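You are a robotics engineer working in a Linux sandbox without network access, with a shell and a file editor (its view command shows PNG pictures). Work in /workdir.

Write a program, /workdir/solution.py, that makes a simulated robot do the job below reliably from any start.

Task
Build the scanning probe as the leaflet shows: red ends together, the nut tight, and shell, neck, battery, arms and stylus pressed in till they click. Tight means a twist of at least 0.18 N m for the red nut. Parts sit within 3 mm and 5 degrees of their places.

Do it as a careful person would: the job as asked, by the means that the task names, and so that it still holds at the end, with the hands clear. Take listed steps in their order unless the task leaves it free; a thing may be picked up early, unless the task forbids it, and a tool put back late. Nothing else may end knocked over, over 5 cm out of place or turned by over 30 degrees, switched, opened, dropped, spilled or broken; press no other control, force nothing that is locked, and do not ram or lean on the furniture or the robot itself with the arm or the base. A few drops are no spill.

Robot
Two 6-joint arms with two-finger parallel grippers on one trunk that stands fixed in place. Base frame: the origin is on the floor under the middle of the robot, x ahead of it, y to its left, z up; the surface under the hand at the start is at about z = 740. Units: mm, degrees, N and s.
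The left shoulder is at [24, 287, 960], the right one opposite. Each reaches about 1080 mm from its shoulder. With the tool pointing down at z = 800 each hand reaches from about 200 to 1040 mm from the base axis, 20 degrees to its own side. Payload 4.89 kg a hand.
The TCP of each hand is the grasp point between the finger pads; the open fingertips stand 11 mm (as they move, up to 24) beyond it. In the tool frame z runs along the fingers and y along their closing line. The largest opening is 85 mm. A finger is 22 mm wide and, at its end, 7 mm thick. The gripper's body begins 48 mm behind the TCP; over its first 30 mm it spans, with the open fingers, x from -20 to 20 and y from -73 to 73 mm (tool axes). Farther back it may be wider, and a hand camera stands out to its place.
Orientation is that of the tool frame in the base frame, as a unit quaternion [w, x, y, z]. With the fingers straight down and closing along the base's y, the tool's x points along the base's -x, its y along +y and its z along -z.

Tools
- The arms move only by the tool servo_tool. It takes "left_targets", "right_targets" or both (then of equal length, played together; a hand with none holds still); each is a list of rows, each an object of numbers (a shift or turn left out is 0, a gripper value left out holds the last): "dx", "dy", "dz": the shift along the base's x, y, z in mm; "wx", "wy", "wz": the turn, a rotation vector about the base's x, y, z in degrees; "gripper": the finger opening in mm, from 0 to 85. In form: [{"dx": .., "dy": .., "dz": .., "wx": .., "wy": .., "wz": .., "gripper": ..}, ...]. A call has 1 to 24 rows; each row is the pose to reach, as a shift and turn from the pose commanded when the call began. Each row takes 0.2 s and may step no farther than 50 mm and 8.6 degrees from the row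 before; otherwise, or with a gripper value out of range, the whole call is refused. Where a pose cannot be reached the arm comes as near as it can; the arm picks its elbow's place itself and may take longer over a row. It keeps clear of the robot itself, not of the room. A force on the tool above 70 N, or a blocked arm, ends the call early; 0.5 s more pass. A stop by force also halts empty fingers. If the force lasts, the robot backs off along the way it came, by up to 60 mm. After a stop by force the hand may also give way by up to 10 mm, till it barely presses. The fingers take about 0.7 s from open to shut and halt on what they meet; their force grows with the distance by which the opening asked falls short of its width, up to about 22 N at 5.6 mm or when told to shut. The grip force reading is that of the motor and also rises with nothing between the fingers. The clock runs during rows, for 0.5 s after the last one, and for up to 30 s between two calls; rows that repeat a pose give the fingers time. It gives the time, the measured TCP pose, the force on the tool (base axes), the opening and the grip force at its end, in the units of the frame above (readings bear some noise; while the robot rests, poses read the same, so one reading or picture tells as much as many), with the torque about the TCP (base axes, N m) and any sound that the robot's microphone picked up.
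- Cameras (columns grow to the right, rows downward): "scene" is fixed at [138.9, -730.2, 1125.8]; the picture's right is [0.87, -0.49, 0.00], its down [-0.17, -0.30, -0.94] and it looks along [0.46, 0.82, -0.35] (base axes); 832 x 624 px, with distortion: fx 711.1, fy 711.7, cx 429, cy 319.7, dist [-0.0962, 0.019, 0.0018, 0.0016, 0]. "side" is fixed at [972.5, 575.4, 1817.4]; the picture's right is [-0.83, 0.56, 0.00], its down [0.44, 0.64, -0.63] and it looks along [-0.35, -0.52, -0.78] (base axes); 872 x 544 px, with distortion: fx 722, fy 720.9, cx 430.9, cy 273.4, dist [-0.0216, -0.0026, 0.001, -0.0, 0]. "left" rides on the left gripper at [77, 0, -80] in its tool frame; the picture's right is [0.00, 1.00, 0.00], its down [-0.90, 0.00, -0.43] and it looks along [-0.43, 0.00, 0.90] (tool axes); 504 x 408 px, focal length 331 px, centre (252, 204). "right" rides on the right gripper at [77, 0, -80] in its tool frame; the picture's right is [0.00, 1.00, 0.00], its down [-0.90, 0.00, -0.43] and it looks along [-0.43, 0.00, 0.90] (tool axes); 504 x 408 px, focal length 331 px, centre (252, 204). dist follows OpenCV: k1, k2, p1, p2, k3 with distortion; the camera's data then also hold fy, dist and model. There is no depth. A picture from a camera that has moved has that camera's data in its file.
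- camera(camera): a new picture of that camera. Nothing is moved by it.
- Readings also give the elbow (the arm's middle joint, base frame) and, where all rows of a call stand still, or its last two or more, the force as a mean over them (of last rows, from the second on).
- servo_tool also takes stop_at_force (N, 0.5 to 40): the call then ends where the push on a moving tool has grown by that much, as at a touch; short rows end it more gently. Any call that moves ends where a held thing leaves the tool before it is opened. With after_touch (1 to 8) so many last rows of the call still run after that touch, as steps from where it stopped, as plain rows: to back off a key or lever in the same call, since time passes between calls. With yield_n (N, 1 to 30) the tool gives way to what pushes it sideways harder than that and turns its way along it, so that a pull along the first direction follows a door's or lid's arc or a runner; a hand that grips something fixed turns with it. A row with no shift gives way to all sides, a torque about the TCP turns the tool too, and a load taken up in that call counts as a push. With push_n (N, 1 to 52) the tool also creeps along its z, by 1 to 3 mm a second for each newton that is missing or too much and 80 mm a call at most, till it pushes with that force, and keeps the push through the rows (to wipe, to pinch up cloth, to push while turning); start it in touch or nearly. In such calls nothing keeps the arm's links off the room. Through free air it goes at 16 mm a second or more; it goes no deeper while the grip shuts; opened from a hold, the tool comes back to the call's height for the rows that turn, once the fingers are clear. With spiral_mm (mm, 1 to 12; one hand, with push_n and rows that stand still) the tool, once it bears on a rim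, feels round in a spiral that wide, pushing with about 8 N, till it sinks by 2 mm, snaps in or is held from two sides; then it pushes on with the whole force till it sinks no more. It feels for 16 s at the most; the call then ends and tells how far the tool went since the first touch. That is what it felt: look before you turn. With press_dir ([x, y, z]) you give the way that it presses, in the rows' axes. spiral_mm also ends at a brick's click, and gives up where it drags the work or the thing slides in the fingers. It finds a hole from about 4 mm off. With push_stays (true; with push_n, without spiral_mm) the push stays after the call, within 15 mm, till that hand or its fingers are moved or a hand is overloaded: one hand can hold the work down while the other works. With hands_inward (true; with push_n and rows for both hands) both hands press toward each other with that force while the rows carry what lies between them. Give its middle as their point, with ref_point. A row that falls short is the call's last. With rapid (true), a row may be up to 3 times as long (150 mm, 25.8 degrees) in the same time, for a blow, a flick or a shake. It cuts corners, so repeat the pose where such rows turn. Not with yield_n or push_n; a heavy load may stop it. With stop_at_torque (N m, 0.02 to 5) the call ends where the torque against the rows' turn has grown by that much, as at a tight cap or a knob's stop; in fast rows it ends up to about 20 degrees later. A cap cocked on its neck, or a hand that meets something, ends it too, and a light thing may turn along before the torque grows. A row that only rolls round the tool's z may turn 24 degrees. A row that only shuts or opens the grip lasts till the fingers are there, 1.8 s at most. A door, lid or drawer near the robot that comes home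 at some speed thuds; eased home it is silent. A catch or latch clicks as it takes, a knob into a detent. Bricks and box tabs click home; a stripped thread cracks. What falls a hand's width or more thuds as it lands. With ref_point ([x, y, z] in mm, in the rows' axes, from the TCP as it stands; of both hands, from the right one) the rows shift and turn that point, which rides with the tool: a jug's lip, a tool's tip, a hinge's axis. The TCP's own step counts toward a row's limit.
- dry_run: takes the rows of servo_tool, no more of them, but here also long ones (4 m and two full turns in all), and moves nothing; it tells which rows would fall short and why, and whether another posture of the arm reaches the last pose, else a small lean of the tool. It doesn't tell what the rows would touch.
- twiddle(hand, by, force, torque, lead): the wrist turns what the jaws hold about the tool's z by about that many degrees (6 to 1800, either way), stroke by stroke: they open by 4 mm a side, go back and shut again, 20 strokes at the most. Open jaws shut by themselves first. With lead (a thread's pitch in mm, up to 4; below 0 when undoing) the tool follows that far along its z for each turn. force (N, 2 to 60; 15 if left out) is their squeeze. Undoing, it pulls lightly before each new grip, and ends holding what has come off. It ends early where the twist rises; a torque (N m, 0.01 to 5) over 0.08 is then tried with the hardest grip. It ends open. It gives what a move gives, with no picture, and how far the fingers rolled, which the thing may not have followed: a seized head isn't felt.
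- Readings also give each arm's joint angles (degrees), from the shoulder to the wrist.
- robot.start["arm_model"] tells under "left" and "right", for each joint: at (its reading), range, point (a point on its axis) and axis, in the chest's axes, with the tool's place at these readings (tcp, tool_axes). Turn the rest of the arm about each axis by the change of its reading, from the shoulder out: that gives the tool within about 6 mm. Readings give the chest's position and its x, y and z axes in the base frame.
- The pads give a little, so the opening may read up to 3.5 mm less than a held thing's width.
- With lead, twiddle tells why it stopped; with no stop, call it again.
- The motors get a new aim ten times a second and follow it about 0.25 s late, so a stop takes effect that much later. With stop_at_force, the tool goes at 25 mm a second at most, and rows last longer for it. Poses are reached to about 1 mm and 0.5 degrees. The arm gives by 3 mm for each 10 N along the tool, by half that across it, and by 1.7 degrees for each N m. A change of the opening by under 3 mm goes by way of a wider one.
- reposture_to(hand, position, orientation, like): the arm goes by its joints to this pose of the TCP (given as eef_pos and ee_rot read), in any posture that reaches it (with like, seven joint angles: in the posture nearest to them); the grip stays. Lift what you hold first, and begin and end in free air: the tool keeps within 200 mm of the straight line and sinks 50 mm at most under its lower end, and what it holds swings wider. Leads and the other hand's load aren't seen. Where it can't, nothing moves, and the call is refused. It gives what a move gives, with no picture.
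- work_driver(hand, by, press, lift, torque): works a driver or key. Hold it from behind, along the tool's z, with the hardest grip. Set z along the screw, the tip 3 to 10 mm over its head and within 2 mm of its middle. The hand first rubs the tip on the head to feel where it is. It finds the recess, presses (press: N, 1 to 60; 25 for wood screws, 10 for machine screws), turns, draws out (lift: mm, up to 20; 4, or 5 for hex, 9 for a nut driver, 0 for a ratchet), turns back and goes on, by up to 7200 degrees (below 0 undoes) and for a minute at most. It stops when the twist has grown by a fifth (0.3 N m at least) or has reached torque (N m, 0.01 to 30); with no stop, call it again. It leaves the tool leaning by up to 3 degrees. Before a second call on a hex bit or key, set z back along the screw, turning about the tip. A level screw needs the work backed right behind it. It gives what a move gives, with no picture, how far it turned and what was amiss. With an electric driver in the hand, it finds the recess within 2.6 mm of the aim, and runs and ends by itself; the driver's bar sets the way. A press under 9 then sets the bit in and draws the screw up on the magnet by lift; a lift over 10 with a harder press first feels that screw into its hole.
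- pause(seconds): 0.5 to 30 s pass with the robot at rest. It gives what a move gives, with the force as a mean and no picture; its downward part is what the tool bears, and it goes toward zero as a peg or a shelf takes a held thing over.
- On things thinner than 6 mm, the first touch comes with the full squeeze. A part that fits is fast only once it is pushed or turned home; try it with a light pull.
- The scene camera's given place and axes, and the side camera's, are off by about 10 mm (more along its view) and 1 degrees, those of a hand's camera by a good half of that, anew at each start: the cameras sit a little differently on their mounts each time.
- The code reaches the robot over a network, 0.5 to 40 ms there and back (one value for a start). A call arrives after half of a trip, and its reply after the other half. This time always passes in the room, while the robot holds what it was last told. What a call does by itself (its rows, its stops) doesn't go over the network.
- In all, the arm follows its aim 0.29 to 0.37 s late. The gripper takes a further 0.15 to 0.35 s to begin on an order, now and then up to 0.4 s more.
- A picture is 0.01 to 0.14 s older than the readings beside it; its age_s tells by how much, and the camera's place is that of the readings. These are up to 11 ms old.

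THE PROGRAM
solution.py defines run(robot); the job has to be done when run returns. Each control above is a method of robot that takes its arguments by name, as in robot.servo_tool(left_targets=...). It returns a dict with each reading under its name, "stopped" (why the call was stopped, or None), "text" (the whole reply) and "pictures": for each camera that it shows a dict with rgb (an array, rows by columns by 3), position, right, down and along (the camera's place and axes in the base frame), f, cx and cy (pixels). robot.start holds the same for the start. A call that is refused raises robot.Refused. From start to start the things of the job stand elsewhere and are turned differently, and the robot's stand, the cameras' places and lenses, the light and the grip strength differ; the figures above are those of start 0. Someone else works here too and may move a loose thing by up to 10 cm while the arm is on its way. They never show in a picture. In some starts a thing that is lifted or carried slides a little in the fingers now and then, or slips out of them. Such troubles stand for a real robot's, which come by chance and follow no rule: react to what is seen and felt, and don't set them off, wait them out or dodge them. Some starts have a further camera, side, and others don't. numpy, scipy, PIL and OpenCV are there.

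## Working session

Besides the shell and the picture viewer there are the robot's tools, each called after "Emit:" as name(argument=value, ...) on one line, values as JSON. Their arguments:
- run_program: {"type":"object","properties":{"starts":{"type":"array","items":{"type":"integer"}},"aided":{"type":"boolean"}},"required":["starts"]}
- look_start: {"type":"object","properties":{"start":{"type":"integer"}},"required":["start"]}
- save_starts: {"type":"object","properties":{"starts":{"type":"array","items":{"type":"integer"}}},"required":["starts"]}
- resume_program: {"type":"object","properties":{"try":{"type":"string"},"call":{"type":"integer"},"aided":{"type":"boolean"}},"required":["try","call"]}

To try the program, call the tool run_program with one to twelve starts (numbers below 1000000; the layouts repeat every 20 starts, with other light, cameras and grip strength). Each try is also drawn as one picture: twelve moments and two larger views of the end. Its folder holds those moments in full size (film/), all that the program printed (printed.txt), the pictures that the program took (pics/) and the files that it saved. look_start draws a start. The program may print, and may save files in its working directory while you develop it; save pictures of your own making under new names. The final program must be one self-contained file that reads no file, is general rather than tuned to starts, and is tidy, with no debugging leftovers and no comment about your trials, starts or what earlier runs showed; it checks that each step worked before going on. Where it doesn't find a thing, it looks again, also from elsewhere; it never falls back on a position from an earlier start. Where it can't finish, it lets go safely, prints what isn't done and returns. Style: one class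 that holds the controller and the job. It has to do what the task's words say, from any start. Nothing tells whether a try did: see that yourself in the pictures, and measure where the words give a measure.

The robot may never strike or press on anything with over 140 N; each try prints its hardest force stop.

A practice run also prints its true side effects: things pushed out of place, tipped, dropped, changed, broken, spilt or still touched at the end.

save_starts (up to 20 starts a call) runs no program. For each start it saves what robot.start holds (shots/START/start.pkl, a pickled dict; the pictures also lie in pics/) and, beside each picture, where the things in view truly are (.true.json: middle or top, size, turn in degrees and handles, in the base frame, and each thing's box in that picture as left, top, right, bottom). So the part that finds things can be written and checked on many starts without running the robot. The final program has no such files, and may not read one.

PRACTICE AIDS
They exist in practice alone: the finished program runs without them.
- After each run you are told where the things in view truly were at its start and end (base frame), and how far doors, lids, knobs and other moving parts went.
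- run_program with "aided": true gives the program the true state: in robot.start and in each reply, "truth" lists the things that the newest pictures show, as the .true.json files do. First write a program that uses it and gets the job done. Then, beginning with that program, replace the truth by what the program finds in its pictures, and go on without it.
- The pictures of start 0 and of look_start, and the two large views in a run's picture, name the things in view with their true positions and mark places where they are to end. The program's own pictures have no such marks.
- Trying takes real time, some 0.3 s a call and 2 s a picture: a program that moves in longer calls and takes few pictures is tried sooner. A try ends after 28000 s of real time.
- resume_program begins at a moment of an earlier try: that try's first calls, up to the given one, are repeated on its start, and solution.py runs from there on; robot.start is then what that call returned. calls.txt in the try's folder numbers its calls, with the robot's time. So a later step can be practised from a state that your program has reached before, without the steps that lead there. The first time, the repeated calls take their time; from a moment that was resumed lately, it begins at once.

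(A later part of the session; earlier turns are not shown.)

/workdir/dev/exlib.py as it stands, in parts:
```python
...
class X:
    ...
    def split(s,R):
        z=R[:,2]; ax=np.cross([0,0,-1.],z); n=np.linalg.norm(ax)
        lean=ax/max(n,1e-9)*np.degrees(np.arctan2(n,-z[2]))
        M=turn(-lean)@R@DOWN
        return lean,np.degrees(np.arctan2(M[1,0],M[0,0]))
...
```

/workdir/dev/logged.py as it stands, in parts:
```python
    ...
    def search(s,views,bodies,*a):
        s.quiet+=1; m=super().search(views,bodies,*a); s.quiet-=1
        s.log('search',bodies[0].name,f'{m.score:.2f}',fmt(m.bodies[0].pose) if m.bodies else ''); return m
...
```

```bash
cd /workdir; sed -n '/> tighten_nut/,$p' runs/011_start122/log.txt | cut -c1-330 | head -130
```

```text
 427.1   > tighten_nut 
 429.9    . l  [ 420.8  478.2 1021.2] [-0.  -0.   0.2] n9 g85 err [ 0.8 -1.8  1.2] 0.2 F [-0.2 -0.6  0.3] T [0.0, 0.02, -0.02] w 85.0 
 429.9    > hold_work right 56
 434.6     . r  [410.5 127.4 841.5] [ -0.2 -35.1  90.1] n20 g85 err [ 0.3 -0.5  0.3] 0.2 F [ 0.2 -0.4 -0.5] T [0.0, 0.01, 0.0] w 85.3 
 434.6     > find_work right
 434.6      LOOK 43 right
 434.6      fit 43 base 9 0.66 [409.5 209.3 740. ] y-89.6 d [ 1.  -0.4 -0. ] [0.  0.  0.2]
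 436.3     . r  [409.4 138.6 825.2] [ -0.2 -35.1  90.4] n4 g70 err [-0.7  0.3  0.5] 0.2 F [-0.2 -1.   0.3] T [-0.02, 0.01, 0.0] w 70.0 
 439.2     . r  [410.2 161.8 791.9] [  0.2 -34.7  90.3] n11 gNone err [ 0.3  0.5 -0.1] 0.4 F [0.1 0.1 0. ] T [0.01, 0.0, -0.03] w 70.0 {'stop_at_force': 6}
 440.6     . r  [410.3 161.7 791.9] [  0.2 -34.7  90.3] n4 gNone err [ 0.4  0.4 -0.1] 0.4 F [-0.9  0.1 -1.3] T [-0.04, -0.02, 0.0] w 70.0 
 441.6     . r  [409.7 161.2 790.6] [ -0.1 -35.1  90.4] n2 gNone err [-0.2 -0.1 -1.4] 0.1 F [0.2 0.2 0. ] T [-0.01, 0.01, 0.0] w 70.0 
 442.7     . r  [410.  160.9 792.5] [  0.2 -35.4  90.3] n2 gNone err [ 0.1 -0.4  0.5] 0.4 F [0.3 0.1 0.2] T [0.02, -0.02, -0.02] w 70.5 
 443.7     . r  [409.5 160.9 791.9] [ -0.2 -35.1  90.4] n2 gNone err [-0.4 -0.4 -0.1] 0.2 F [1.2 0.  0.6] T [-0.03, 0.0, 0.01] w 70.2 
 445.6     . r  [409.6 161.2 792.1] [ -0.2 -35.1  90.4] n1 g0 err [0.1 0.3 0.2] 0.0 F [0.1 0.4 0.2] T [0.04, 0.01, 0.03] w 55.9  heard: snap
 448.8    . l  [408.6 243.7 963.4] [ -0.3  -0.  -70.2] n13 g41 err [-0.7  2.1 -1.7] 0.3 F [-0.9 -0.1  0.3] T [0.01, 0.01, 0.01] w 40.7 
 451.7    . l  [408.1 240.7 919.9] [  0.1   0.2 -70. ] n11 gNone err [-1.2 -0.9 -0.2] 0.3 F [-0.1 -0.1  0.1] T [0.03, 0.01, -0.01] w 40.7 {'stop_at_force': 6}
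 453.1    . l  [410.1 241.4 920.1] [  0.1   0.2 -70. ] n4 gNone err [ 0.8 -0.2  0. ] 0.3 F [ 0.9 -0.1  0. ] T [0.03, 0.0, 0.02] w 40.7 
 454.1    . l  [409.  241.4 920.1] [ -0.2  -0.4 -69.6] n2 gNone err [-0.3 -0.2  0. ] 0.6 F [-0.6  0.3  0.6] T [0.05, 0.0, 0.01] w 40.7 
 455.2    . l  [409.6 242.  920.1] [  0.1   0.3 -70. ] n2 gNone err [0.3 0.4 0. ] 0.3 F [-1.  -0.3  0.3] T [0.01, 0.03, -0.02] w 40.7 
 456.2    . l  [409.1 241.7 920.3] [ -0.2  -0.5 -70. ] n2 gNone err [-0.2  0.1  0.2] 0.5 F [-0.7  0.8  0.2] T [0.03, 0.01, -0.04] w 40.7 
 521.0    . l twiddle [410.1 242.1 918.6] [  -0.2   -0.8 -160.5]  F [-0.1  0.1  0. ] T [-0.03, 0.01, 0.03] w 40.7 {'by': 1800, 'lead': 1.25, 'torque': 0.26} fingers rolled: 990.0 strokes: 7
 584.0    . l twiddle [409.9 242.8 916. ] [  -1.1   -0.5 -160.7]  F [ 0.1 -0.1  0.1] T [-0.01, -0.01, 0.0] w 40.1 {'by': 1800, 'lead': 1.25, 'torque': 0.26} fingers rolled: 900.0 strokes: 6
 621.7    . l twiddle [410.1 242.7 915.5] [ -0.4   0.7 -53.2]  F [0.  0.  0.1] T [-0.01, -0.01, -0.04] w 39.4 {'by': 1800, 'lead': 1.25, 'torque': 0.26} fingers rolled: 307.0 strokes: 4 stopped: the twist at the wrist rose to the torque asked for
 621.7    > let_go left 60
 622.9     . l  [410.1 242.7 915.5] [ -0.4   0.7 -53.2] n1 g51.4 err [0. 0. 0.] 0.0 F [0.1 0.1 0.2] T [0.02, 0.03, 0.01] w 51.5 
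 624.5     . l  [411.5 242.4 975.6] [ -0.4   0.7 -53.2] n5 gNone err [0.6 0.1 0.1] 0.0 F [ 0.8 -0.5  0.5] T [-0.01, 0.01, -0.02] w 51.5 
 624.5    > find_work left
 624.5     LOOK 44 left
 624.5     fit 44 base 9 0.72 [410.  210.8 740. ] y-89.8 d [-1.5  0.5  0. ] [-0.  -0.  -0.2]
 624.5    > let_go right 70
 626.2     . r  [409.6 161.2 792.1] [ -0.2 -35.2  90.3] n1 g67.9 err [0. 0. 0.] 0.0 F [ 0.2 -0.   0.1] T [0.01, 0.0, 0.01] w 68.4 
 627.8     . r  [410.2 121.2 848.2] [ -0.2 -35.2  90.3] n5 gNone err [ 0.6  0.3 -1.1] 0.0 F [-0.1 -0.1  0.4] T [0.03, 0.0, 0.0] w 68.4 
 627.8   > turn_work 180.0
 632.5    . r  [ 420.4 -478.9 1019.7] [0.2 0.1 0.1] n20 g85 err [ 0.4  1.1 -0.3] 0.3 F [-0.7 -0.3  0.8] T [-0.01, 0.0, -0.01] w 85.4 
 632.5    > hold_work left 46
 635.1     . l  [387.2 243.3 950.5] [0.3 0.2 0.5] n10 g85 err [-0.7  0.3  0.6] 0.5 F [0.2 0.9 0.3] T [-0.01, 0.01, 0.01] w 84.8 
 635.1     > find_work left
 635.1      LOOK 45 left
 635.1      fit 45 base 9 0.88 [410.2 210.7 740. ] y-89.9 d [ 0.1  0.2 -0. ] [ 0.   0.  -0.1]
 637.0     . l  [388.1 242.6 929.7] [-0.1 -0.2 -0.1] n4 g60 err [-0.1 -0.3 -0.2] 0.3 F [-0.1 -0.2  0.2] T [0.02, -0.01, -0.02] w 60.3 
 639.6     . l  [388.5 242.4 888.6] [-0.1 -0.2 -0.1] n10 gNone err [ 0.3 -0.5 -1.3] 0.3 F [ 0.1  0.1 -0. ] T [0.01, 0.0, -0.02] w 60.3 {'stop_at_force': 6}
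 641.0     . l  [387.8 243.1 890.6] [0.3 0.2 0.3] n4 gNone err [-0.4  0.2  0.7] 0.5 F [ 0.3 -0.2 -0.5] T [-0.02, 0.02, 0.01] w 60.3 
 642.1     . l  [388.4 242.5 890.7] [-0.1 -0.2 -0.1] n2 gNone err [ 0.2 -0.4  0.8] 0.3 F [-0.1  0.1 -0.9] T [-0.02, 0.05, 0.0] w 60.3 
 643.1     . l  [387.7 243.2 889.7] [-0.1 -0.2 -0.1] n2 gNone err [-0.5  0.3 -0.2] 0.3 F [ 0.1 -0.2 -0.6] T [-0.03, 0.04, 0.02] w 60.3 
 644.1     . l  [387.8 243.2 889.7] [-0.1  0.6  0.5] n2 gNone err [-0.4  0.3 -0.2] 0.7 F [ 0.   0.  -0.5] T [-0.02, 0.04, 0.03] w 60.3 
 646.0     . l  [387.8 243.2 889.8] [-0.1  0.5  0.5] n1 g0 err [0.  0.  0.1] 0.1 F [-0.6 -0.1  1.7] T [0.03, 0.0, 0.02] w 45.9 
 651.2    . l  [443.1 233.  889.8] [ -0.2   0.5 -89.4] n23 gNone err [ 0.3 -0.   0. ] 0.4 F [-0.2  1.4 -0.2] T [0.03, 0.03, 0.21] w 46.4 
 651.2    > find_work left
 651.2     LOOK 46 left
 651.2     fit 46 base 9 0.49 [412.1 210.9 740. ] y-178.6 d [-1.6 -0.4 -0. ] [-0.  -0.   1.2]
 651.2   > install arm
 651.2    > pick_up arm
 651.2     plan arm right 20.7 [697.1 -54.6 763.4] y0.1 [444.7 200.2 874.6] y91.4
 653.2     . l  [443.8 233.  915.8] [  0.2   0.6 -89.9] n4 gNone err [ 0.7  0.  -0.8] 0.7 F [ 0.1 -0.1 -9. ] T [0.07, -0.23, 0.0] w 46.1 
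 656.8     . l  [ 419.8  480.4 1021.3] [-0.3  0.  -0. ] n15 g85 err [-0.2  0.4  1.3] 0.3 F [ 0.  -0.5 -0.1] T [-0.02, 0.02, 0.02] w 84.9  heard: pop
 660.6     . r  [641.3 -56.6 814.4] [ -0.  -29.8   0.1] n16 g85 err [-0.7 -1.9  2. ] 0.2 F [0.3 0.3 0.7] T [-0.01, 0.0, -0.01] w 85.4 
 660.6     LOOK 47 right
 660.6     refind 47 arm 0.47 [697.  -55.  763.4] y-0.0 d [-0.2 -0.5  0. ] [-0.   0.  -0.1]
 660.6     > take right arm
 662.2      . r  [642.9 -55.2 798.1] [ -0.5 -30.1   0.1] n4 g28 err [ 1.1 -0.2 -1.3] 0.5 F [0.2 0.4 0.3] T [0.02, 0.01, 0.01] w 28.2 
 664.3      . r  [641.5 -55.2 777.5] [  0.3 -30.3  -0. ] n7 gNone err [-0.3 -0.2  0.8] 0.4 F [ 0.1 -0.  -0.2] T [-0.02, -0.01, 0.03] w 28.2 {'stop_at_force': 8}
 665.7      . r  [641.4 -55.1 776.3] [ -0.  -29.8   0.1] n4 gNone err [-0.4 -0.1 -0.4] 0.2 F [0.3 0.1 0.1] T [0.03, 0.03, -0.01] w 28.2 
 666.8      . r  [642.3 -54.2 777.5] [ -0.  -29.8  -0.4] n2 gNone err [0.5 0.8 0.8] 0.4 F [-0.8  0.2  0.1] T [-0.02, 0.02, 0.02] w 28.2 
 667.8      . r  [641.2 -55.2 776.6] [  0.3 -30.1   0. ] n2 gNone err [-0.6 -0.2 -0.1] 0.4 F [-0.2  0.6  0.5] T [0.0, 0.0, 0.0] w 28.2 
 668.8      . r  [641.2 -55.1 776.5] [ -0.  -29.8   0.1] n2 gNone err [-0.6 -0.1 -0.2] 0.2 F [0.1 0.8 0.8] T [0.0, 0.01, 0.02] w 28.2 
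 670.0      . r  [641.1 -55.  776.6] [ -0.4 -30.1   0.2] n1 g0 err [-0.1  0.1  0.1] 0.5 F [-0.  -0.1  0.2] T [0.05, 0.0, 0.04] w 13.7 
 671.7      . r  [641.1 -55.3 791.1] [ -0.4 -30.1   0.2] n5 gNone err [ 0.  -0.3 -0.5] 0.0 F [ 0.   0.  -0.3] T [0.04, -0.02, -0.02] w 13.7 {'stop_at_force': 15}
 671.7     < take True
 673.1    . r  [641.1 -55.  804.6] [ -0.4 -30.2   0.2] n4 gNone err [0.  0.3 0.1] 0.0 F [ 0.1 -0.6 -1.1] T [0.01, 0.02, 0.03] w 13.7 
 676.8    . r  [449.6  28.2 889.3] [  0.1 -30.1  91.1] n15 gNone err [0.6 0.2 1.5] 0.4 F [-0.2 -0.2  0.7] T [-0.04, -0.01, 0.0] w 13.7 
 678.6    . r  [446.4 117.8 885.6] [ -0.1 -30.2  91.7] n6 gNone err [-0.4 -0.2 -2.2] 0.2 F [-0.9  0.3 -0.1] T [-0.02, 0.02, -0.01] w 13.7 
 678.6    > find_work right
 678.6     LOOK 48 right
 678.6     > check_grip arm
 678.6      fit 48 arm 1 0.55 [444.7 173.3 873.5] y91.5 d [-0.1 -0.2  0.6] [ 0.  -0.6 -0.1]
 678.6     < check_grip 0.55
 678.6     fit 48 base 9 0.19 [413.3 209.6 740. ] y177.8 d [-1.1  1.3 -0. ] [ 0.  -0.  -3.6]
 678.6    > feel_in right 11.4
 680.4     . r  [441.6 128.  888.1] [ -0.1 -29.3  88.2] n4 gNone err [-0.7  0.6  0.3] 0.4 F [ 0.  -0.7  0.7] T [-0.01, -0.01, 0.0] w 13.7 
 681.5     . r  [442.5 127.3 888. ] [  0.2 -29.8  87.5] n2 gNone err [ 0.2 -0.1  0.2] 0.5 F [-0.2  0.8 -0.4] T [0.01, 0.03, 0.0] w 13.7 
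 682.5     . r  [442.5 127.3 887.9] [ -0.1 -29.3  88.2] n2 gNone err [ 0.2 -0.1  0.1] 0.4 F [ 0.3  0.3 -1.2] T [0.01, -0.03, -0.04] w 13.7 
 683.5     . r  [442.3 127.3 888.9] [ -0.2 -30.   88.1] n2 gNone err [-0.  -0.1  1.1] 0.5 F [-1.6 -0.3 -0.5] T [-0.02, 0.05, -0.02] w 13.7 
 685.2     . r  [443.5 133.7 886.8] [ -0.1 -29.3  88. ] n5 gNone err [ 1.   0.3 -1. ] 0.3 F [ 0.4  0.1 -0.3] T [-0.02, -0.02, 0.01] w 13.7 {'stop_at_force': 12}
 685.2    > press right 13
 687.2     . r  [443.5 145.7 886.2] [ -0.1 -29.3  88. ] n7 gNone err [-0.8 -0.9 -0.6] 0.0 F [-0.2  0.2  0.1] T [0.03, -0.01, -0.01] w 13.7 {'stop_at_force': 17}
 688.6     . r  [444.  151.8 886.8] [ -0.1 -29.3  88. ] n4 gNone err [0.1 0.7 0.5] 0.0 F [ 0.3  0.3 -0.1] T [0.01, -0.01, 0.04] w 13.7 {'stop_at_force': 17}
 690.1     . r  [445.  156.4 887.1] [ -0.1 -29.4  88.1] n4 gNone err [ 0.5 -0.9  0.2] 0.2 F [ 0.3 -0.9  0.7] T [0.02, 0.01, -0.02] w 13.7 {'stop_at_force': 17}
 691.1     . r  [445.  156.5 887.2] [ -0.1 -29.4  88.1] n2 gNone err [-0.  -0.1  0.1] 0.0 F [ 0.1 -2.1  0.8] T [0.04, 0.02, 0.01] w 13.7 
 691.1    < press -15.19
 691.1    ! install RuntimeError("the arm doesn't go home")
 691.1   ! build RuntimeError("the arm doesn't go home")
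 691.1  Traceback (most recent call last):
  File "/workdir/dev/logged.py", line 72, in run
    try: getattr(b,job)() if isinstance(job,str) else job(b,P)
         ~~~~~~~~~~~~~~^^
  File "/workdir/dev/logged.py", line 56, in f
    try: r=getattr(P.ProbeBuilder,name)(s,*a,**k)
           ~~~~~~~~~~~~~~~~~~~~~~~~~~~~^^^^^^^^^^
  File "/workdir/runs/011_start122/probe_used.py", line 1019, in build
    self.install(self.part("arm"), seat)
    ~~~~~~~~~~~~^^^^^^^^^^^^^^^^^^^^^^^^
  File "/workdir/dev/logged.py", line 56, in f
    try: r=getattr(P.ProbeBuilder,name)(s,*a,**k)
           ~~~~~~~~~~~~~~~~~~~~~~~~~~~~^^^^^^^^^^
  File "/workdir/runs/011_start122/probe_used.py", line 955, in install
    raise RuntimeError(f"the {body.name} doesn't go home")
RuntimeError: the arm doesn't go home
```

```bash
cd /workdir; cat > dev/t_noise.py <<'E'
import re,sys,numpy as np
np.set_printoptions(precision=2,suppress=True,linewidth=200)
for f in sys.argv[1:]:
  for h in 'lr':
    E=[];T=[];S=[]
    for l in open(f):
        m=re.search(r'\. '+h+r'  \[([^\]]*)\] \[([^\]]*)\] n(\d+) g(\S+) err \[([^\]]*)\]',l)
        if m: E.append(np.array(m[5].split(),float)); T.append(l[:6]); S.append(int(m[3]))
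    E=np.array(E); C=np.cumsum(E,0)
    d=E[[i for i in range(len(E)) if S[i]==2 and np.abs(E[i]).max()<2]]
    print(f,h,len(E),'sd of 2-row trims',d.std(0))
    if h=='l': 
        for t,s,e,c in list(zip(T,S,E,C))[:60]: print(t,s,e,c)
E
python3 dev/t_noise.py runs/011_start121/log.txt; grep -n "heard" runs/011_start12*/log.txt | cut -c1-250
```

```text
runs/011_start121/log.txt l 211 sd of 2-row trims [0.44 0.51 0.56]
   6.1 8 [ 0.9 -0.3 -0.9] [ 0.9 -0.3 -0.9]
   8.6 9 [-1.1 -0.1  2.1] [-0.2 -0.4  1.2]
  11.1 9 [1.  0.9 0. ] [0.8 0.5 1.2]
  13.8 9 [-2.5 -0.5 -1.3] [-1.7  0.  -0.1]
  17.0 12 [ 1.7 -1.6  0.2] [-0.  -1.6  0.1]
  68.8 15 [-0.7  2.2  0.1] [-0.7  0.6  0.2]
  72.3 14 [ 0.3  0.1 -0.7] [-0.4  0.7 -0.5]
  75.7 14 [ 0.1 -0.4 -0.6] [-0.3  0.3 -1.1]
  87.9 5 [ 1.2 -1.3  0.3] [ 0.9 -1.  -0.8]
  89.3 4 [-0.9  1.5  0.1] [-0.   0.5 -0.7]
  91.0 4 [-0.7 -0.4  0.6] [-0.7  0.1 -0.1]
  93.6 10 [ 0.6  0.2 -0.7] [-0.1  0.3 -0.8]
  95.0 4 [0.  0.  0.6] [-0.1  0.3 -0.2]
  96.0 2 [ 0.  -0.2 -0.5] [-0.1  0.1 -0.7]
  97.0 2 [-0.9 -0.6  0.7] [-1.  -0.5  0. ]
  98.0 2 [ 0.2  1.2 -0.4] [-0.8  0.7 -0.4]
  99.8 1 [-0.2 -0.2  0.1] [-1.   0.5 -0.3]
 101.4 5 [ 1.   0.3 -0.3] [-0.   0.8 -0.6]
 102.8 4 [-0.3  0.2 -1. ] [-0.3  1.  -1.6]
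 106.4 15 [ 0.6 -1.2  1.1] [ 0.3 -0.2 -0.5]
 110.0 15 [-0.2  0.4  1.2] [0.1 0.2 0.7]
 111.5 4 [ 0.3  0.3 -0.5] [0.4 0.5 0.2]
 113.7 8 [-0.5 -0.1  2. ] [-0.1  0.4  2.2]
 114.9 1 [ 0.   0.1 -1.8] [-0.1  0.5  0.4]
 116.5 5 [ 0.8  0.8 -0.6] [ 0.7  1.3 -0.2]
 120.4 16 [-1.1 -0.3 -0.5] [-0.4  1.  -0.7]
 121.8 4 [ 0.1 -0.8  0.3] [-0.3  0.2 -0.4]
 123.4 4 [ 1.3 -0.6  0.6] [ 1.  -0.4  0.2]
 125.4 7 [-1.3  1.1 -0.4] [-0.3  0.7 -0.2]
 126.8 4 [-0.5 -0.6 -0.4] [-0.8  0.1 -0.6]
 127.8 2 [ 0.3 -0.2  0.5] [-0.5 -0.1 -0.1]
 128.8 2 [ 0.3 -0.2  0.5] [-0.2 -0.3  0.4]
 129.8 2 [ 0.5 -0.4 -0.2] [ 0.3 -0.7  0.2]
 131.0 1 [ 0.  -0.1  0.1] [ 0.3 -0.8  0.3]
 132.6 5 [0.5 0.8 0.3] [0.8 0.  0.6]
 134.0 4 [-0.8 -0.5 -0. ] [-0.  -0.5  0.6]
 136.6 10 [ 0.7  0.9 -0.5] [0.7 0.4 0.1]
 138.0 4 [-1.5  0.3 -0.5] [-0.8  0.7 -0.4]
 139.5 4 [0.6 0.4 1.4] [-0.2  1.1  1. ]
 140.6 2 [-0.2  0.  -0.7] [-0.4  1.1  0.3]
 141.6 2 [-0.3  0.2  0.2] [-0.7  1.3  0.5]
 142.6 2 [ 0.3 -1.  -0.2] [-0.4  0.3  0.3]
 144.0 4 [-0.4  0.2 -0.4] [-0.8  0.5 -0.1]
 145.1 4 [ 0.1 -0.1  2.3] [-0.7  0.4  2.2]
 146.3 3 [0.2 0.2 2. ] [-0.5  0.6  4.2]
 147.3 2 [-0.1  0.  -1.8] [-0.6  0.6  2.4]
 148.5 1 [ 0.   0.2 -0.7] [-0.6  0.8  1.7]
 150.1 5 [ 0.6 -0.4  0.9] [-0.   0.4  2.6]
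 152.5 8 [ 0.2  0.5 -1.3] [0.2 0.9 1.3]
 153.9 4 [-0.8 -0.   0.5] [-0.6  0.9  1.8]
 156.1 4 [0.5 0.1 0.5] [-0.1  1.   2.3]
 158.1 7 [-0.4 -0.4  0. ] [-0.5  0.6  2.3]
 159.5 4 [0.5 0.  0.1] [-0.   0.6  2.4]
 160.5 2 [0.5 0.  0.1] [0.5 0.6 2.5]
 161.5 2 [-0.9  0.7  0.2] [-0.4  1.3  2.7]
 162.5 2 [ 0.7 -0.8  0.3] [0.3 0.5 3. ]
 163.7 1 [-0.1  0.6 -1.2] [0.2 1.1 1.8]
 165.3 5 [-0.4  0.4  0.9] [-0.2  1.5  2.7]
 166.9 5 [ 0.6 -0.4 -0.4] [0.4 1.1 2.3]
 169.3 9 [-0.9 -1.2  1.4] [-0.5 -0.1  3.7]
runs/011_start121/log.txt r 65 sd of 2-row trims [0.48 0.56 0.54]
runs/011_start120/log.txt:340: 275.5     . l  [411.7  21.  790.7] [-0.1 -0.1  0. ] n4 gNone err [-0.1  0.2  3.7] 0.3 F [-1.9  2.6 10.3] T [-0.18, 0.17, 0.0] w 55.9 {'stop_at_force': 17} heard: snap
runs/011_start120/log.txt:382: 312.4     . l  [442.9  20.9 857.9] [-0.2  0.2  0.2] n6 gNone err [0.4 0.2 3.3] 0.0 F [-0.8  1.4 10.3] T [0.07, 0.01, -0.01] w 27.9 {'stop_at_force': 17} heard: snap
runs/011_start120/log.txt:424: 346.9     . l  [375.2  20.8 832. ] [-0.1  0.2  0.3] n5 gNone err [-0.1  0.4  4.8] 0.2 F [-5.1  3.8 11.2] T [-0.02, 0.01, -0.03] w 33.9 {'stop_at_force': 17} heard: snap
runs/011_start121/log.txt:369: 265.1     . l  [399.4  69.2 791. ] [ 0.2 -0.3 89.4] n5 gNone err [-0.2  0.5  4.9] 0.4 F [-4.   7.  14.1] T [0.07, 0.01, 0.0] w 56.0 {'stop_at_force': 17} heard: snap
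runs/011_start121/log.txt:407: 298.4     . l  [399.6 101.5 857.9] [-0.1 -0.  -0.5] n6 gNone err [-0.1 -0.3  5.2] 0.3 F [-2.4 -0.4 10.8] T [0.04, 0.01, -0.01] w 27.8 {'stop_at_force': 17} heard: snap
runs/011_start121/log.txt:451: 341.6     . l  [398.4  34.1 832.1] [-0.2 -0.  89.2] n5 gNone err [-0.6 -0.3  5.5] 0.3 F [-2.3  2.2 13.2] T [0.11, 0.12, -0.03] w 33.9 {'stop_at_force': 17} heard: snap
runs/011_start122/log.txt:341: 262.6     . l  [410.4 210.2 790.2] [ -0.4  -0.1 -89.6] n5 gNone err [-0.3 -0.1  5.2] 0.1 F [-5.9 -1.3 13.9] T [0.14, -0.02, 0.0] w 56.0 {'stop_at_force': 17} heard: snap
runs/011_start122/log.txt:383: 298.5     . l  [410.1 243.3 858.3] [-0.  -0.7  0.2] n6 gNone err [ 0.4 -0.2  4.6] 0.3 F [-1.5 -1.9 13.5] T [0.02, 0.08, 0.02] w 27.9 {'stop_at_force': 17} heard: snap
runs/011_start122/log.txt:434: 343.9     . l  [410.2 175.6 832.6] [-0.1 -0.7 89.5] n5 gNone err [ 0.2 -0.2  5.2] 0.2 F [-1.1  0.8  0.2] T [-0.12, -0.02, 0.04] w 34.0 {'stop_at_force': 17} heard: snap, pop
runs/011_start122/log.txt:545: 445.6     . r  [409.6 161.2 792.1] [ -0.2 -35.1  90.4] n1 g0 err [0.1 0.3 0.2] 0.0 F [0.1 0.4 0.2] T [0.04, 0.01, 0.03] w 55.9  heard: snap
runs/011_start122/log.txt:586: 656.8     . l  [ 419.8  480.4 1021.3] [-0.3  0.  -0. ] n15 g85 err [-0.2  0.4  1.3] 0.3 F [ 0.  -0.5 -0.1] T [-0.02, 0.02, 0.02] w 84.9  heard: pop
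runs/011_start123/log.txt:316: 256.2     . l  [489.2  69.2 790.2] [  0.   -0.8 -91.1] n5 gNone err [0.4 0.4 3.8] 0.2 F [ 1.7  2.5 13. ] T [0.16, 0.24, 0.15] w 56.0 {'stop_at_force': 17} heard: snap
```

```bash
cd /workdir; sed -n 418,442p runs/011_start122/log.txt | cut -c1-200; echo; sed -n '/> install neck/,$p' runs/011_start123/log.txt | grep -v " n2 \| n4 gNone err.*[0-9] $" | cut -c1-200 | head -50; echo;  sed -n '/> tighten_nut/,$p' runs/011_start120/log.txt | cut -c1-200 | head -40
```

```text
 331.2    . l  [702.3 431.  952. ] [-0.   0.2 88.1] n7 gNone err [ 2.  -1.6  0.3] 0.4 F [ 0.8  0.7 -0.8] T [-0.01, -0.05, 0.0] w 34.0 
 334.4    . l  [409.1 178.2 950.1] [ 0.  -0.3 89.5] n13 gNone err [-1.1  2.2 -1.6] 0.4 F [ 0.8  0.1 -0.5] T [0.02, 0.0, 0.0] w 34.0 
 336.2    . l  [409.2 175.1 856.4] [-0.1 -0.1 90. ] n6 gNone err [-1.  -0.9  2.4] 0.1 F [-0.3  0.4 -1.3] T [-0.01, -0.01, 0.01] w 34.0 
 336.2    > find_work left
 336.2     LOOK 35 left
 336.2     > check_grip battery
 336.2      fit 35 battery 1 0.81 [409.7 174.5 823.3] y90.2 d [ 0.8 -0.4  0.5] [-0.1  0.3  0.3]
 336.2     < check_grip 0.81
 336.2     fit 35 base 6 0.79 [410.5 211.6 740. ] y-90.0 d [-0.7  0.2  0. ] [-0.  -0.   0.1]
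 336.2    > feel_in left 6
 338.0     . l  [409.9 175.5 841.4] [ 0.3 -0.5 90. ] n4 gNone err [-0.2 -0.2  0.4] 0.4 F [-0.2 -0.2 -1.1] T [0.0, -0.01, 0.02] w 34.0 
 339.0     . l  [410.6 176.3 841. ] [-0.1 -0.9 89.5] n2 gNone err [ 0.5  0.6 -0. ] 0.5 F [ 0.2  0.3 -1.3] T [-0.02, 0.01, 0.0] w 34.0 
 340.1     . l  [410.  175.5 840.7] [-0.1 -0.1 89.5] n2 gNone err [-0.1 -0.2 -0.3] 0.5 F [ 0.3 -0.8 -0.4] T [-0.03, -0.02, 0.0] w 34.0 
 341.1     . l  [410.  175.5 840.5] [ 0.3 -0.5 90. ] n2 gNone err [-0.1 -0.2 -0.5] 0.4 F [ 0.1  0.7 -0.8] T [-0.03, 0.01, -0.01] w 34.0 
 342.5     . l  [410.  175.8 835. ] [-0.1 -0.9 89.5] n4 gNone err [-0.1  0.1 -0. ] 0.5 F [ 0.   0.8 -0.4] T [0.05, 0.04, -0.01] w 34.0 {'stop_at_force': 12}
 342.5    > press left 13
 343.9     . l  [410.2 175.6 832.6] [-0.1 -0.7 89.5] n5 gNone err [ 0.2 -0.2  5.2] 0.2 F [-1.1  0.8  0.2] T [-0.12, -0.02, 0.04] w 34.0 {'stop_at_force': 17} heard: snap, pop
 345.4     . l  [410.3 175.6 832.5] [-0.1 -0.7 89.5] n4 gNone err [ 0.3 -0.   4.8] 0.0 F [-3.3  2.1 13.7] T [-0.04, 0.08, 0.01] w 34.0 {'stop_at_force': 17}
 346.4     . l  [410.1 175.5 832.6] [-0.2 -0.7 89.5] n2 gNone err [-0.2 -0.1 -5.3] 0.2 F [2.1 2.  0.8] T [-0.09, -0.07, 0.02] w 34.0 
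 346.4    < press -0.0
 346.4    > let_go left 60
 347.6     . l  [410.1 175.5 832.6] [-0.2 -0.7 89.5] n1 g46.0 err [0. 0. 0.] 0.0 F [0.2 0.6 0. ] T [-0.01, -0.01, 0.01] w 46.1 
 349.3     . l  [410.5 174.1 893.2] [-0.2 -0.7 89.5] n5 gNone err [ 0.7 -0.6  0.6] 0.0 F [ 0.7 -0.1 -0.1] T [0.01, -0.02, 0.01] w 46.2 
 349.3    > find_work left
 349.3     LOOK 36 left

 260.0   > install neck
 260.0    > pick_up neck
 260.0     plan neck left 34.6 [900.6 206.5 740. ] y-11.0 [489.  102.  799.5] y-1.7
 263.8     . l  [899.4 206.5 880.3] [  0.1   0.1 -11.1] n14 g85 err [-1.2 -0.  -0.2] 0.2 F [0.4 0.  0.3] T [-0.02, -0.03, 0.0] w 85.4 
 263.8     LOOK 29 left
 263.8     refind 29 neck 0.61 [900.8 206.7 740. ] y75.9 d [ 0.1  0.2 -0. ] [-0. -0. 87.]
 263.8     plan neck left 34.6 [900.8 206.7 740. ] y-14.1 [489.  102.  799.5] y-1.7
 265.8     . l  [902.  206.1 880.9] [  0.1   0.  -13.8] n4 g85 err [ 1.2 -0.6  0.4] 0.3 F [ 0.4 -0.7 -0.3] T [0.0, -0.02, 0.0] w 85.4 
 265.8     LOOK 30 left
 265.8     refind 30 neck 0.61 [900.6 206.5 740. ] y-14.8 d [-0.1 -0.2 -0. ] [ 0.  -0.  -0.7]
 265.8     > take left neck
 267.8      . l  [900.8 206.6 867.6] [  0.   -0.1 -14.8] n4 g42 err [0.2 0.1 0.1] 0.1 F [ 1.   0.6 -1. ] T [0.0, -0.01, 0.0] w 42.4 
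 271.6      . l  [900.7 206.4 798.3] [  0.   -0.1 -14.8] n16 gNone err [ 0.1 -0.1 -0.1] 0.1 F [-0.1 -0.1 -0.1] T [-0.01, 0.03, -0.01] w 42.4 {'stop_at_force': 8}
 274.8      . l  [900.7 206.4 798.5] [  0.1  -0.1 -14.8] n1 g0 err [0.  0.  0.2] 0.1 F [0.1 0.  0.4] T [0.0, -0.02, 0.0] w 28.0 
 276.4      . l  [900.7 206.4 813.2] [  0.   -0.1 -14.8] n5 gNone err [ 0.   0.  -0.3] 0.1 F [ 0.3  0.2 -0.7] T [0.0, 0.01, 0.03] w 28.0 {'stop_at_force': 15}
 276.4     < take True
 278.1    . l  [899.5 207.5 886.3] [  0.   -0.  -14.8] n5 gNone err [-1.2  1.1  0.3] 0.1 F [0.3 0.6 0.6] T [0.01, -0.02, 0.0] w 28.0 
 281.5    . l  [490.7 100.8 886. ] [-0.1  0.1 -1.6] n14 gNone err [ 1.5 -1.2 -0. ] 0.2 F [ 0.1 -0.1 -0.7] T [0.02, 0.01, -0.01] w 28.0 
 282.9    > find_work left
 282.9     LOOK 31 left
 282.9     > check_grip neck
 282.9      fit 31 neck 1 0.39 [488.  102.1 822.2] y-1.6 d [ 0.   0.5 -0.4] [-0.   0.1 -0.1]
 282.9     < check_grip 0.39
 282.9     fit 31 base 5 0.69 [487.6  69.8 740. ] y-91.8 d [-0.1 -0.4 -0. ] [ 0.   0.  -0.1]
 282.9    > feel_in left 7.5
 289.1     . l  [488.3 101.4 865.2] [-0.2 -0.6 -1.9] n4 gNone err [-0.3 -0.2  2.8] 0.5 F [-2.1  0.9  4.5] T [0.1, 0.06, 0.06] w 27.8 {'stop_at_force': 12}
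 294.0     . l  [488.5 103.1 866. ] [-0.1 -0.3 -1.5] n4 gNone err [-0.2  0.5  3.6] 0.3 F [-0.7  0.8  7.1] T [0.18, 0.09, 0.02] w 27.8 {'stop_at_force': 12}
 299.9     . l  [489.8 102.  865.5] [ 0.3 -0.1 -2.1] n4 gNone err [ 0.3 -0.   3.1] 0.5 F [-1.3  2.4  7.2] T [0.19, 0.12, -0.03] w 27.8 {'stop_at_force': 12}
 305.8     . l  [489.1 101.2 864.8] [ 0.1 -0.2 -1.6] n4 gNone err [-0.4  0.2  2.4] 0.2 F [-0.6 -0.1  4.3] T [0.04, 0.03, 0.05] w 27.8 {'stop_at_force': 12}
 311.9     . l  [489.  101.2 864.9] [ 0.2 -0.3 -1.5] n5 gNone err [0.4 0.6 2.5] 0.3 F [-0.4  1.4  5.7] T [0.04, -0.02, 0.07] w 27.8 {'stop_at_force': 12}
 318.0     . l  [488.2 101.  865.5] [ 0.2 -0.3 -1.6] n5 gNone err [ 0.5 -0.1  3.1] 0.3 F [-0.2  2.4  7. ] T [0.07, 0.1, -0.04] w 27.8 {'stop_at_force': 12}
 324.1     . l  [487.2 102.4 865.5] [-0.   0.  -1.6] n5 gNone err [-0.6  0.3  3.1] 0.3 F [-0.6  0.7  7.2] T [-0.01, 0.16, 0.0] w 27.8 {'stop_at_force': 12}
 330.0     . l  [488.8 103.1 865.9] [ 0.4 -0.5 -2.1] n4 gNone err [ 0.1 -0.5  3.5] 0.5 F [-1.3  0.2  6.4] T [0.1, 0.07, 0.01] w 27.8 {'stop_at_force': 12}
 336.1     . l  [490.6 102.9 865.5] [-0.1 -0.2 -1.6] n5 gNone err [ 0.6 -0.2  3.1] 0.2 F [-0.9  1.2  8.2] T [0.19, 0.09, 0.03] w 27.8 {'stop_at_force': 12}
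 342.2     . l  [490.1 102.  865.1] [-0.2 -0.  -1.9] n5 gNone err [-0.5  0.2  2.7] 0.4 F [-1.5 -0.2  4.3] T [0.04, 0.1, 0.0] w 27.8 {'stop_at_force': 12}
 348.1     . l  [490.3 100.6 865.7] [ 0.1 -0.5 -1.9] n4 gNone err [-0.   0.1  3.3] 0.3 F [-2.4  1.   7.1] T [0.08, 0.03, 0.02] w 27.8 {'stop_at_force': 12}
 354.1     . l  [489.1  99.1 866.1] [-0.1 -0.3 -1.8] n5 gNone err [-0.2 -0.6  3.7] 0.2 F [-1.7  1.5  9.4] T [-0.06, 0.01, -0.02] w 27.8 {'stop_at_force': 12}
 360.0     . l  [488.3 100.4 865.7] [ 0.4 -0.6 -1.7] n4 gNone err [0.4 0.7 3.3] 0.5 F [0.8 2.  6. ] T [0.04, -0.05, 0.07] w 27.8 {'stop_at_force': 12}
 365.9     . l  [487.5 100.7 865.5] [ 0.2 -0.3 -1.9] n4 gNone err [0.6 0.1 3.1] 0.3 F [0.9 1.4 6.4] T [0.0, -0.02, 0.06] w 27.8 {'stop_at_force': 12}
 371.8     . l  [486.5 102.2 865.5] [ 0.2 -0.1 -1.5] n4 gNone err [-0.2  0.2  3.1] 0.3 F [-0.7  0.8  4.9] T [-0.02, 0.09, -0.01] w 27.8 {'stop_at_force': 12}
 377.7     . l  [488.3 102.3 865.6] [ 0.5 -0.6 -1.9] n4 gNone err [ 0.9 -0.8  3.2] 0.6 F [0.9 0.2 4. ] T [0.02, -0.02, 0.04] w 27.8 {'stop_at_force': 12}
 377.7     ! feel_in RuntimeError("the neck doesn't go into its place")
 377.7    ! install RuntimeError("the neck doesn't go into its place")
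 377.7   ! build RuntimeError("the neck doesn't go into its place")
 377.7  Traceback (most recent call last):
  File "/workdir/dev/logged.py", line 72, in run
    try: getattr(b,job)() if isinstance(job,str) else job(b,P)
         ~~~~~~~~~~~~~~^^
  File "/workdir/dev/logged.py", line 56, in f
    try: r=getattr(P.ProbeBuilder,name)(s,*a,**k)

 424.2   > tighten_nut 
 424.2    > turn_work 270
 428.2     . r  [ 419.9 -481.4 1019.3] [0.1 0.1 0.2] n15 g85 err [-0.1 -1.4 -0.7] 0.3 F [0.3 0.4 0.7] T [-0.01, -0.02, -0.01] w 85.5 
 428.2     > hold_work left 46
 431.9      . l  [442.6 250.8 985.6] [  0.   -0.2 -90.3] n15 g85 err [-0.8  1.1  0.8] 0.4 F [-0.1 -0.5  0.1] T [0.0, -0.04, 0.04] w 84.9 
 435.5      . l  [465.4  19.8 949.7] [   0.1   -0.1 -179.9] n15 g85 err [-0.1  0.1 -0.2] 0.4 F [0.2 0.9 0.1] T [0.0, 0.01, -0.01] w 84.9 
 435.5      > find_work left
 435.5       LOOK 41 left
 435.5       fit 41 base 9 0.70 [411.4  21.  740. ] y179.7 d [-0.2 -1.1 -0. ] [ 0.  -0.  -0.1]
 437.3      . l  [466.5  19.9 929.8] [  -0.1    0.3 -180.3] n4 g60 err [ 0.8 -0.8 -0.1] 0.4 F [-0.3 -0.8 -0.2] T [-0.01, 0.0, 0.01] w 60.0 
 440.0      . l  [464.9  20.8 889.8] [   0.2    0.  -180.5] n10 gNone err [-0.8  0.1 -0.1] 0.3 F [-0.2 -0.  -0. ] T [-0.01, 0.01, 0.01] w 60.0 {'stop_at_force': 6}
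 441.4      . l  [464.9  20.8 889.8] [   0.2    0.1 -180.5] n4 gNone err [-0.8  0.1 -0.1] 0.3 F [ 0.2 -0.4 -0.6] T [-0.01, 0.01, 0.01] w 60.0 
 442.5      . l  [466.8  21.  889.8] [  -0.5   -0.1 -180.3] n2 gNone err [ 1.1  0.3 -0.1] 0.5 F [ 0.   0.1 -0.4] T [-0.01, -0.01, -0.02] w 60.0 
 443.6      . l  [465.4  20.8 889.8] [   0.2   -0.  -179.9] n2 gNone err [-0.3  0.1 -0.1] 0.5 F [ 0.4 -1.   0.8] T [-0.01, -0.01, 0.0] w 60.0 
 444.6      . l  [465.9  20.2 890.2] [   0.2    0.  -180.3] n2 gNone err [ 0.2 -0.5  0.3] 0.2 F [ 0.3  0.6 -0.2] T [-0.02, 0.01, 0.0] w 60.0 
 446.8      . l  [465.8  20.2 890.5] [   0.1    0.1 -180.3] n1 g0 err [-0.1  0.   0.3] 0.2 F [0.1 0.1 0.3] T [0.01, -0.01, 0.02] w 46.1 
 452.0     . l  [411.9  75.9 890.2] [  0.2   0.  -91. ] n23 gNone err [-0.1  0.5 -0.3] 0.8 F [ 0.  -0.4  0.1] T [0.01, -0.09, -0.29] w 46.1 
 452.0     > find_work left
 452.0      LOOK 42 left
 452.0      fit 42 base 9 0.49 [412.1  21.3 740. ] y-90.5 d [-0.1  1.5  0. ] [ 0.  -0.   0.4]
 452.0    > let_go left 60
 453.7     . l  [412.1  75.8 890.2] [ -0.2   0.3 -90.5] n1 g58.1 err [ 0.2 -0.1  0. ] 0.7 F [-0.1  0.2 -0.2] T [0.01, 0.03, 0.01] w 58.3 
 455.4     . l  [411.9  74.8 950.3] [ -0.2   0.3 -90.5] n5 gNone err [-0.4 -0.7  0.1] 0.0 F [-0.6  0.3  0.4] T [-0.03, -0.02, 0.0] w 58.3 
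 459.1    . l  [ 420.3  479.1 1021.3] [-0.1 -0.6  0.5] n15 g85 err [ 0.3 -0.9  1.3] 0.7 F [ 0.4 -0.3  1.1] T [-0.01, 0.01, 0.0] w 85.2 
 459.1    > hold_work right 56
 463.6     . r  [410.2 -60.1 840.6] [ -0.3 -34.9  89.2] n19 g85 err [-1.2  1.  -0.5] 0.4 F [-0.3  0.8  1.3] T [0.0, 0.02, -0.02] w 85.5 
 463.6     > find_work right
 463.6      LOOK 43 right
 463.6      fit 43 base 9 0.25 [412.   20.4 740. ] y-90.4 d [ 0.8 -0.1 -0. ] [-0.   0.   0.1]
 465.4     . r  [412.3 -50.5 824.9] [  0.3 -35.1  89.5] n4 g70 err [0.8 0.  0.1] 0.3 F [0.  0.  0.6] T [0.01, 0.02, 0.0] w 70.0 
 466.9     . r  [411.6 -45.1 816.8] [  0.5 -35.   89.6] n11 gNone err [ -0.  -17.5  24.8] 0.5 F [-0.3 -1.4 -0.1] T [-0.03, 0.04, 0.03] w 70.5 {'stop_at_force': 6}
 466.9     > let_go right 60
 468.1      . r  [411.5 -45.1 816.9] [ -0.  -34.8  89.8] n1 g82.5 err [-0.1  0.   0.1] 0.6 F [-0.3  0.   0.4] T [0.03, 0.01, 0.01] w 83.1 
 469.8      . r  [412.1 -79.  866.2] [ -0.1 -35.1  89.7] n5 gNone err [0.7 0.3 0. ] 0.3 F [0.2 0.2 0.4] T [0.02, 0.0, 0.01] w 83.1 
 471.3     . r  [411.1 -62.6 841.1] [ -0.1 -35.1  89.7] n4 g85 err [-0.3 -0.6 -0. ] 0.2 F [-0.2 -0.2  0.5] T [-0.01, -0.04, 0.01] w 83.1 
 471.3     > find_work right
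 471.3      LOOK 44 right
 471.3      fit 44 base 9 0.25 [412.   20.2 740. ] y-90.0 d [ 0.2  0.1 -0. ] [-0.   0.   0.4]
 473.1     . r  [412.2 -49.8 824.3] [ -0.1 -35.1  89.7] n4 g70 err [ 0.2  0.9 -0.5] 0.3 F [-0.7  0.9  0.3] T [-0.01, 0.01, 0.0] w 70.5 
 474.5     . r  [412.3 -45.4 817.4] [  0.1 -34.9  89.7] n10 gNone err [  0.3 -17.6  25.4] 0.3 F [ 0.6 -0.8  0.6] T [0.04, 0.04, 0.0] w 70.5 {'stop_at_force': 6}
```

```bash
cd /workdir; for s in 120 121 122 123; do grep "> install\|< press" runs/011_start$s/log.txt | awk '{printf "%s ", $4}'; echo; done; cd dev; python3 show.py /tmp/m.png 011_start123:30 011_start123:31 011_start120:42 011_start120:43
```

```text
laser -0.24 board -0.31 camera -0.05 shell -0.42 neck -0.47 battery -0.4 hub -0.22 nut -0.15 
laser -0.36 board -0.24 camera 0.12 shell 0.0 neck 0.0 battery 0.29 hub -0.32 nut 0.26 arm -13.46 
laser -0.35 board -0.41 camera -0.01 shell 0.05 neck -0.21 battery -0.0 hub -0.18 nut -0.28 arm -15.19 
laser -0.1 board -0.29 camera -0.5 shell -0.37 neck 
```

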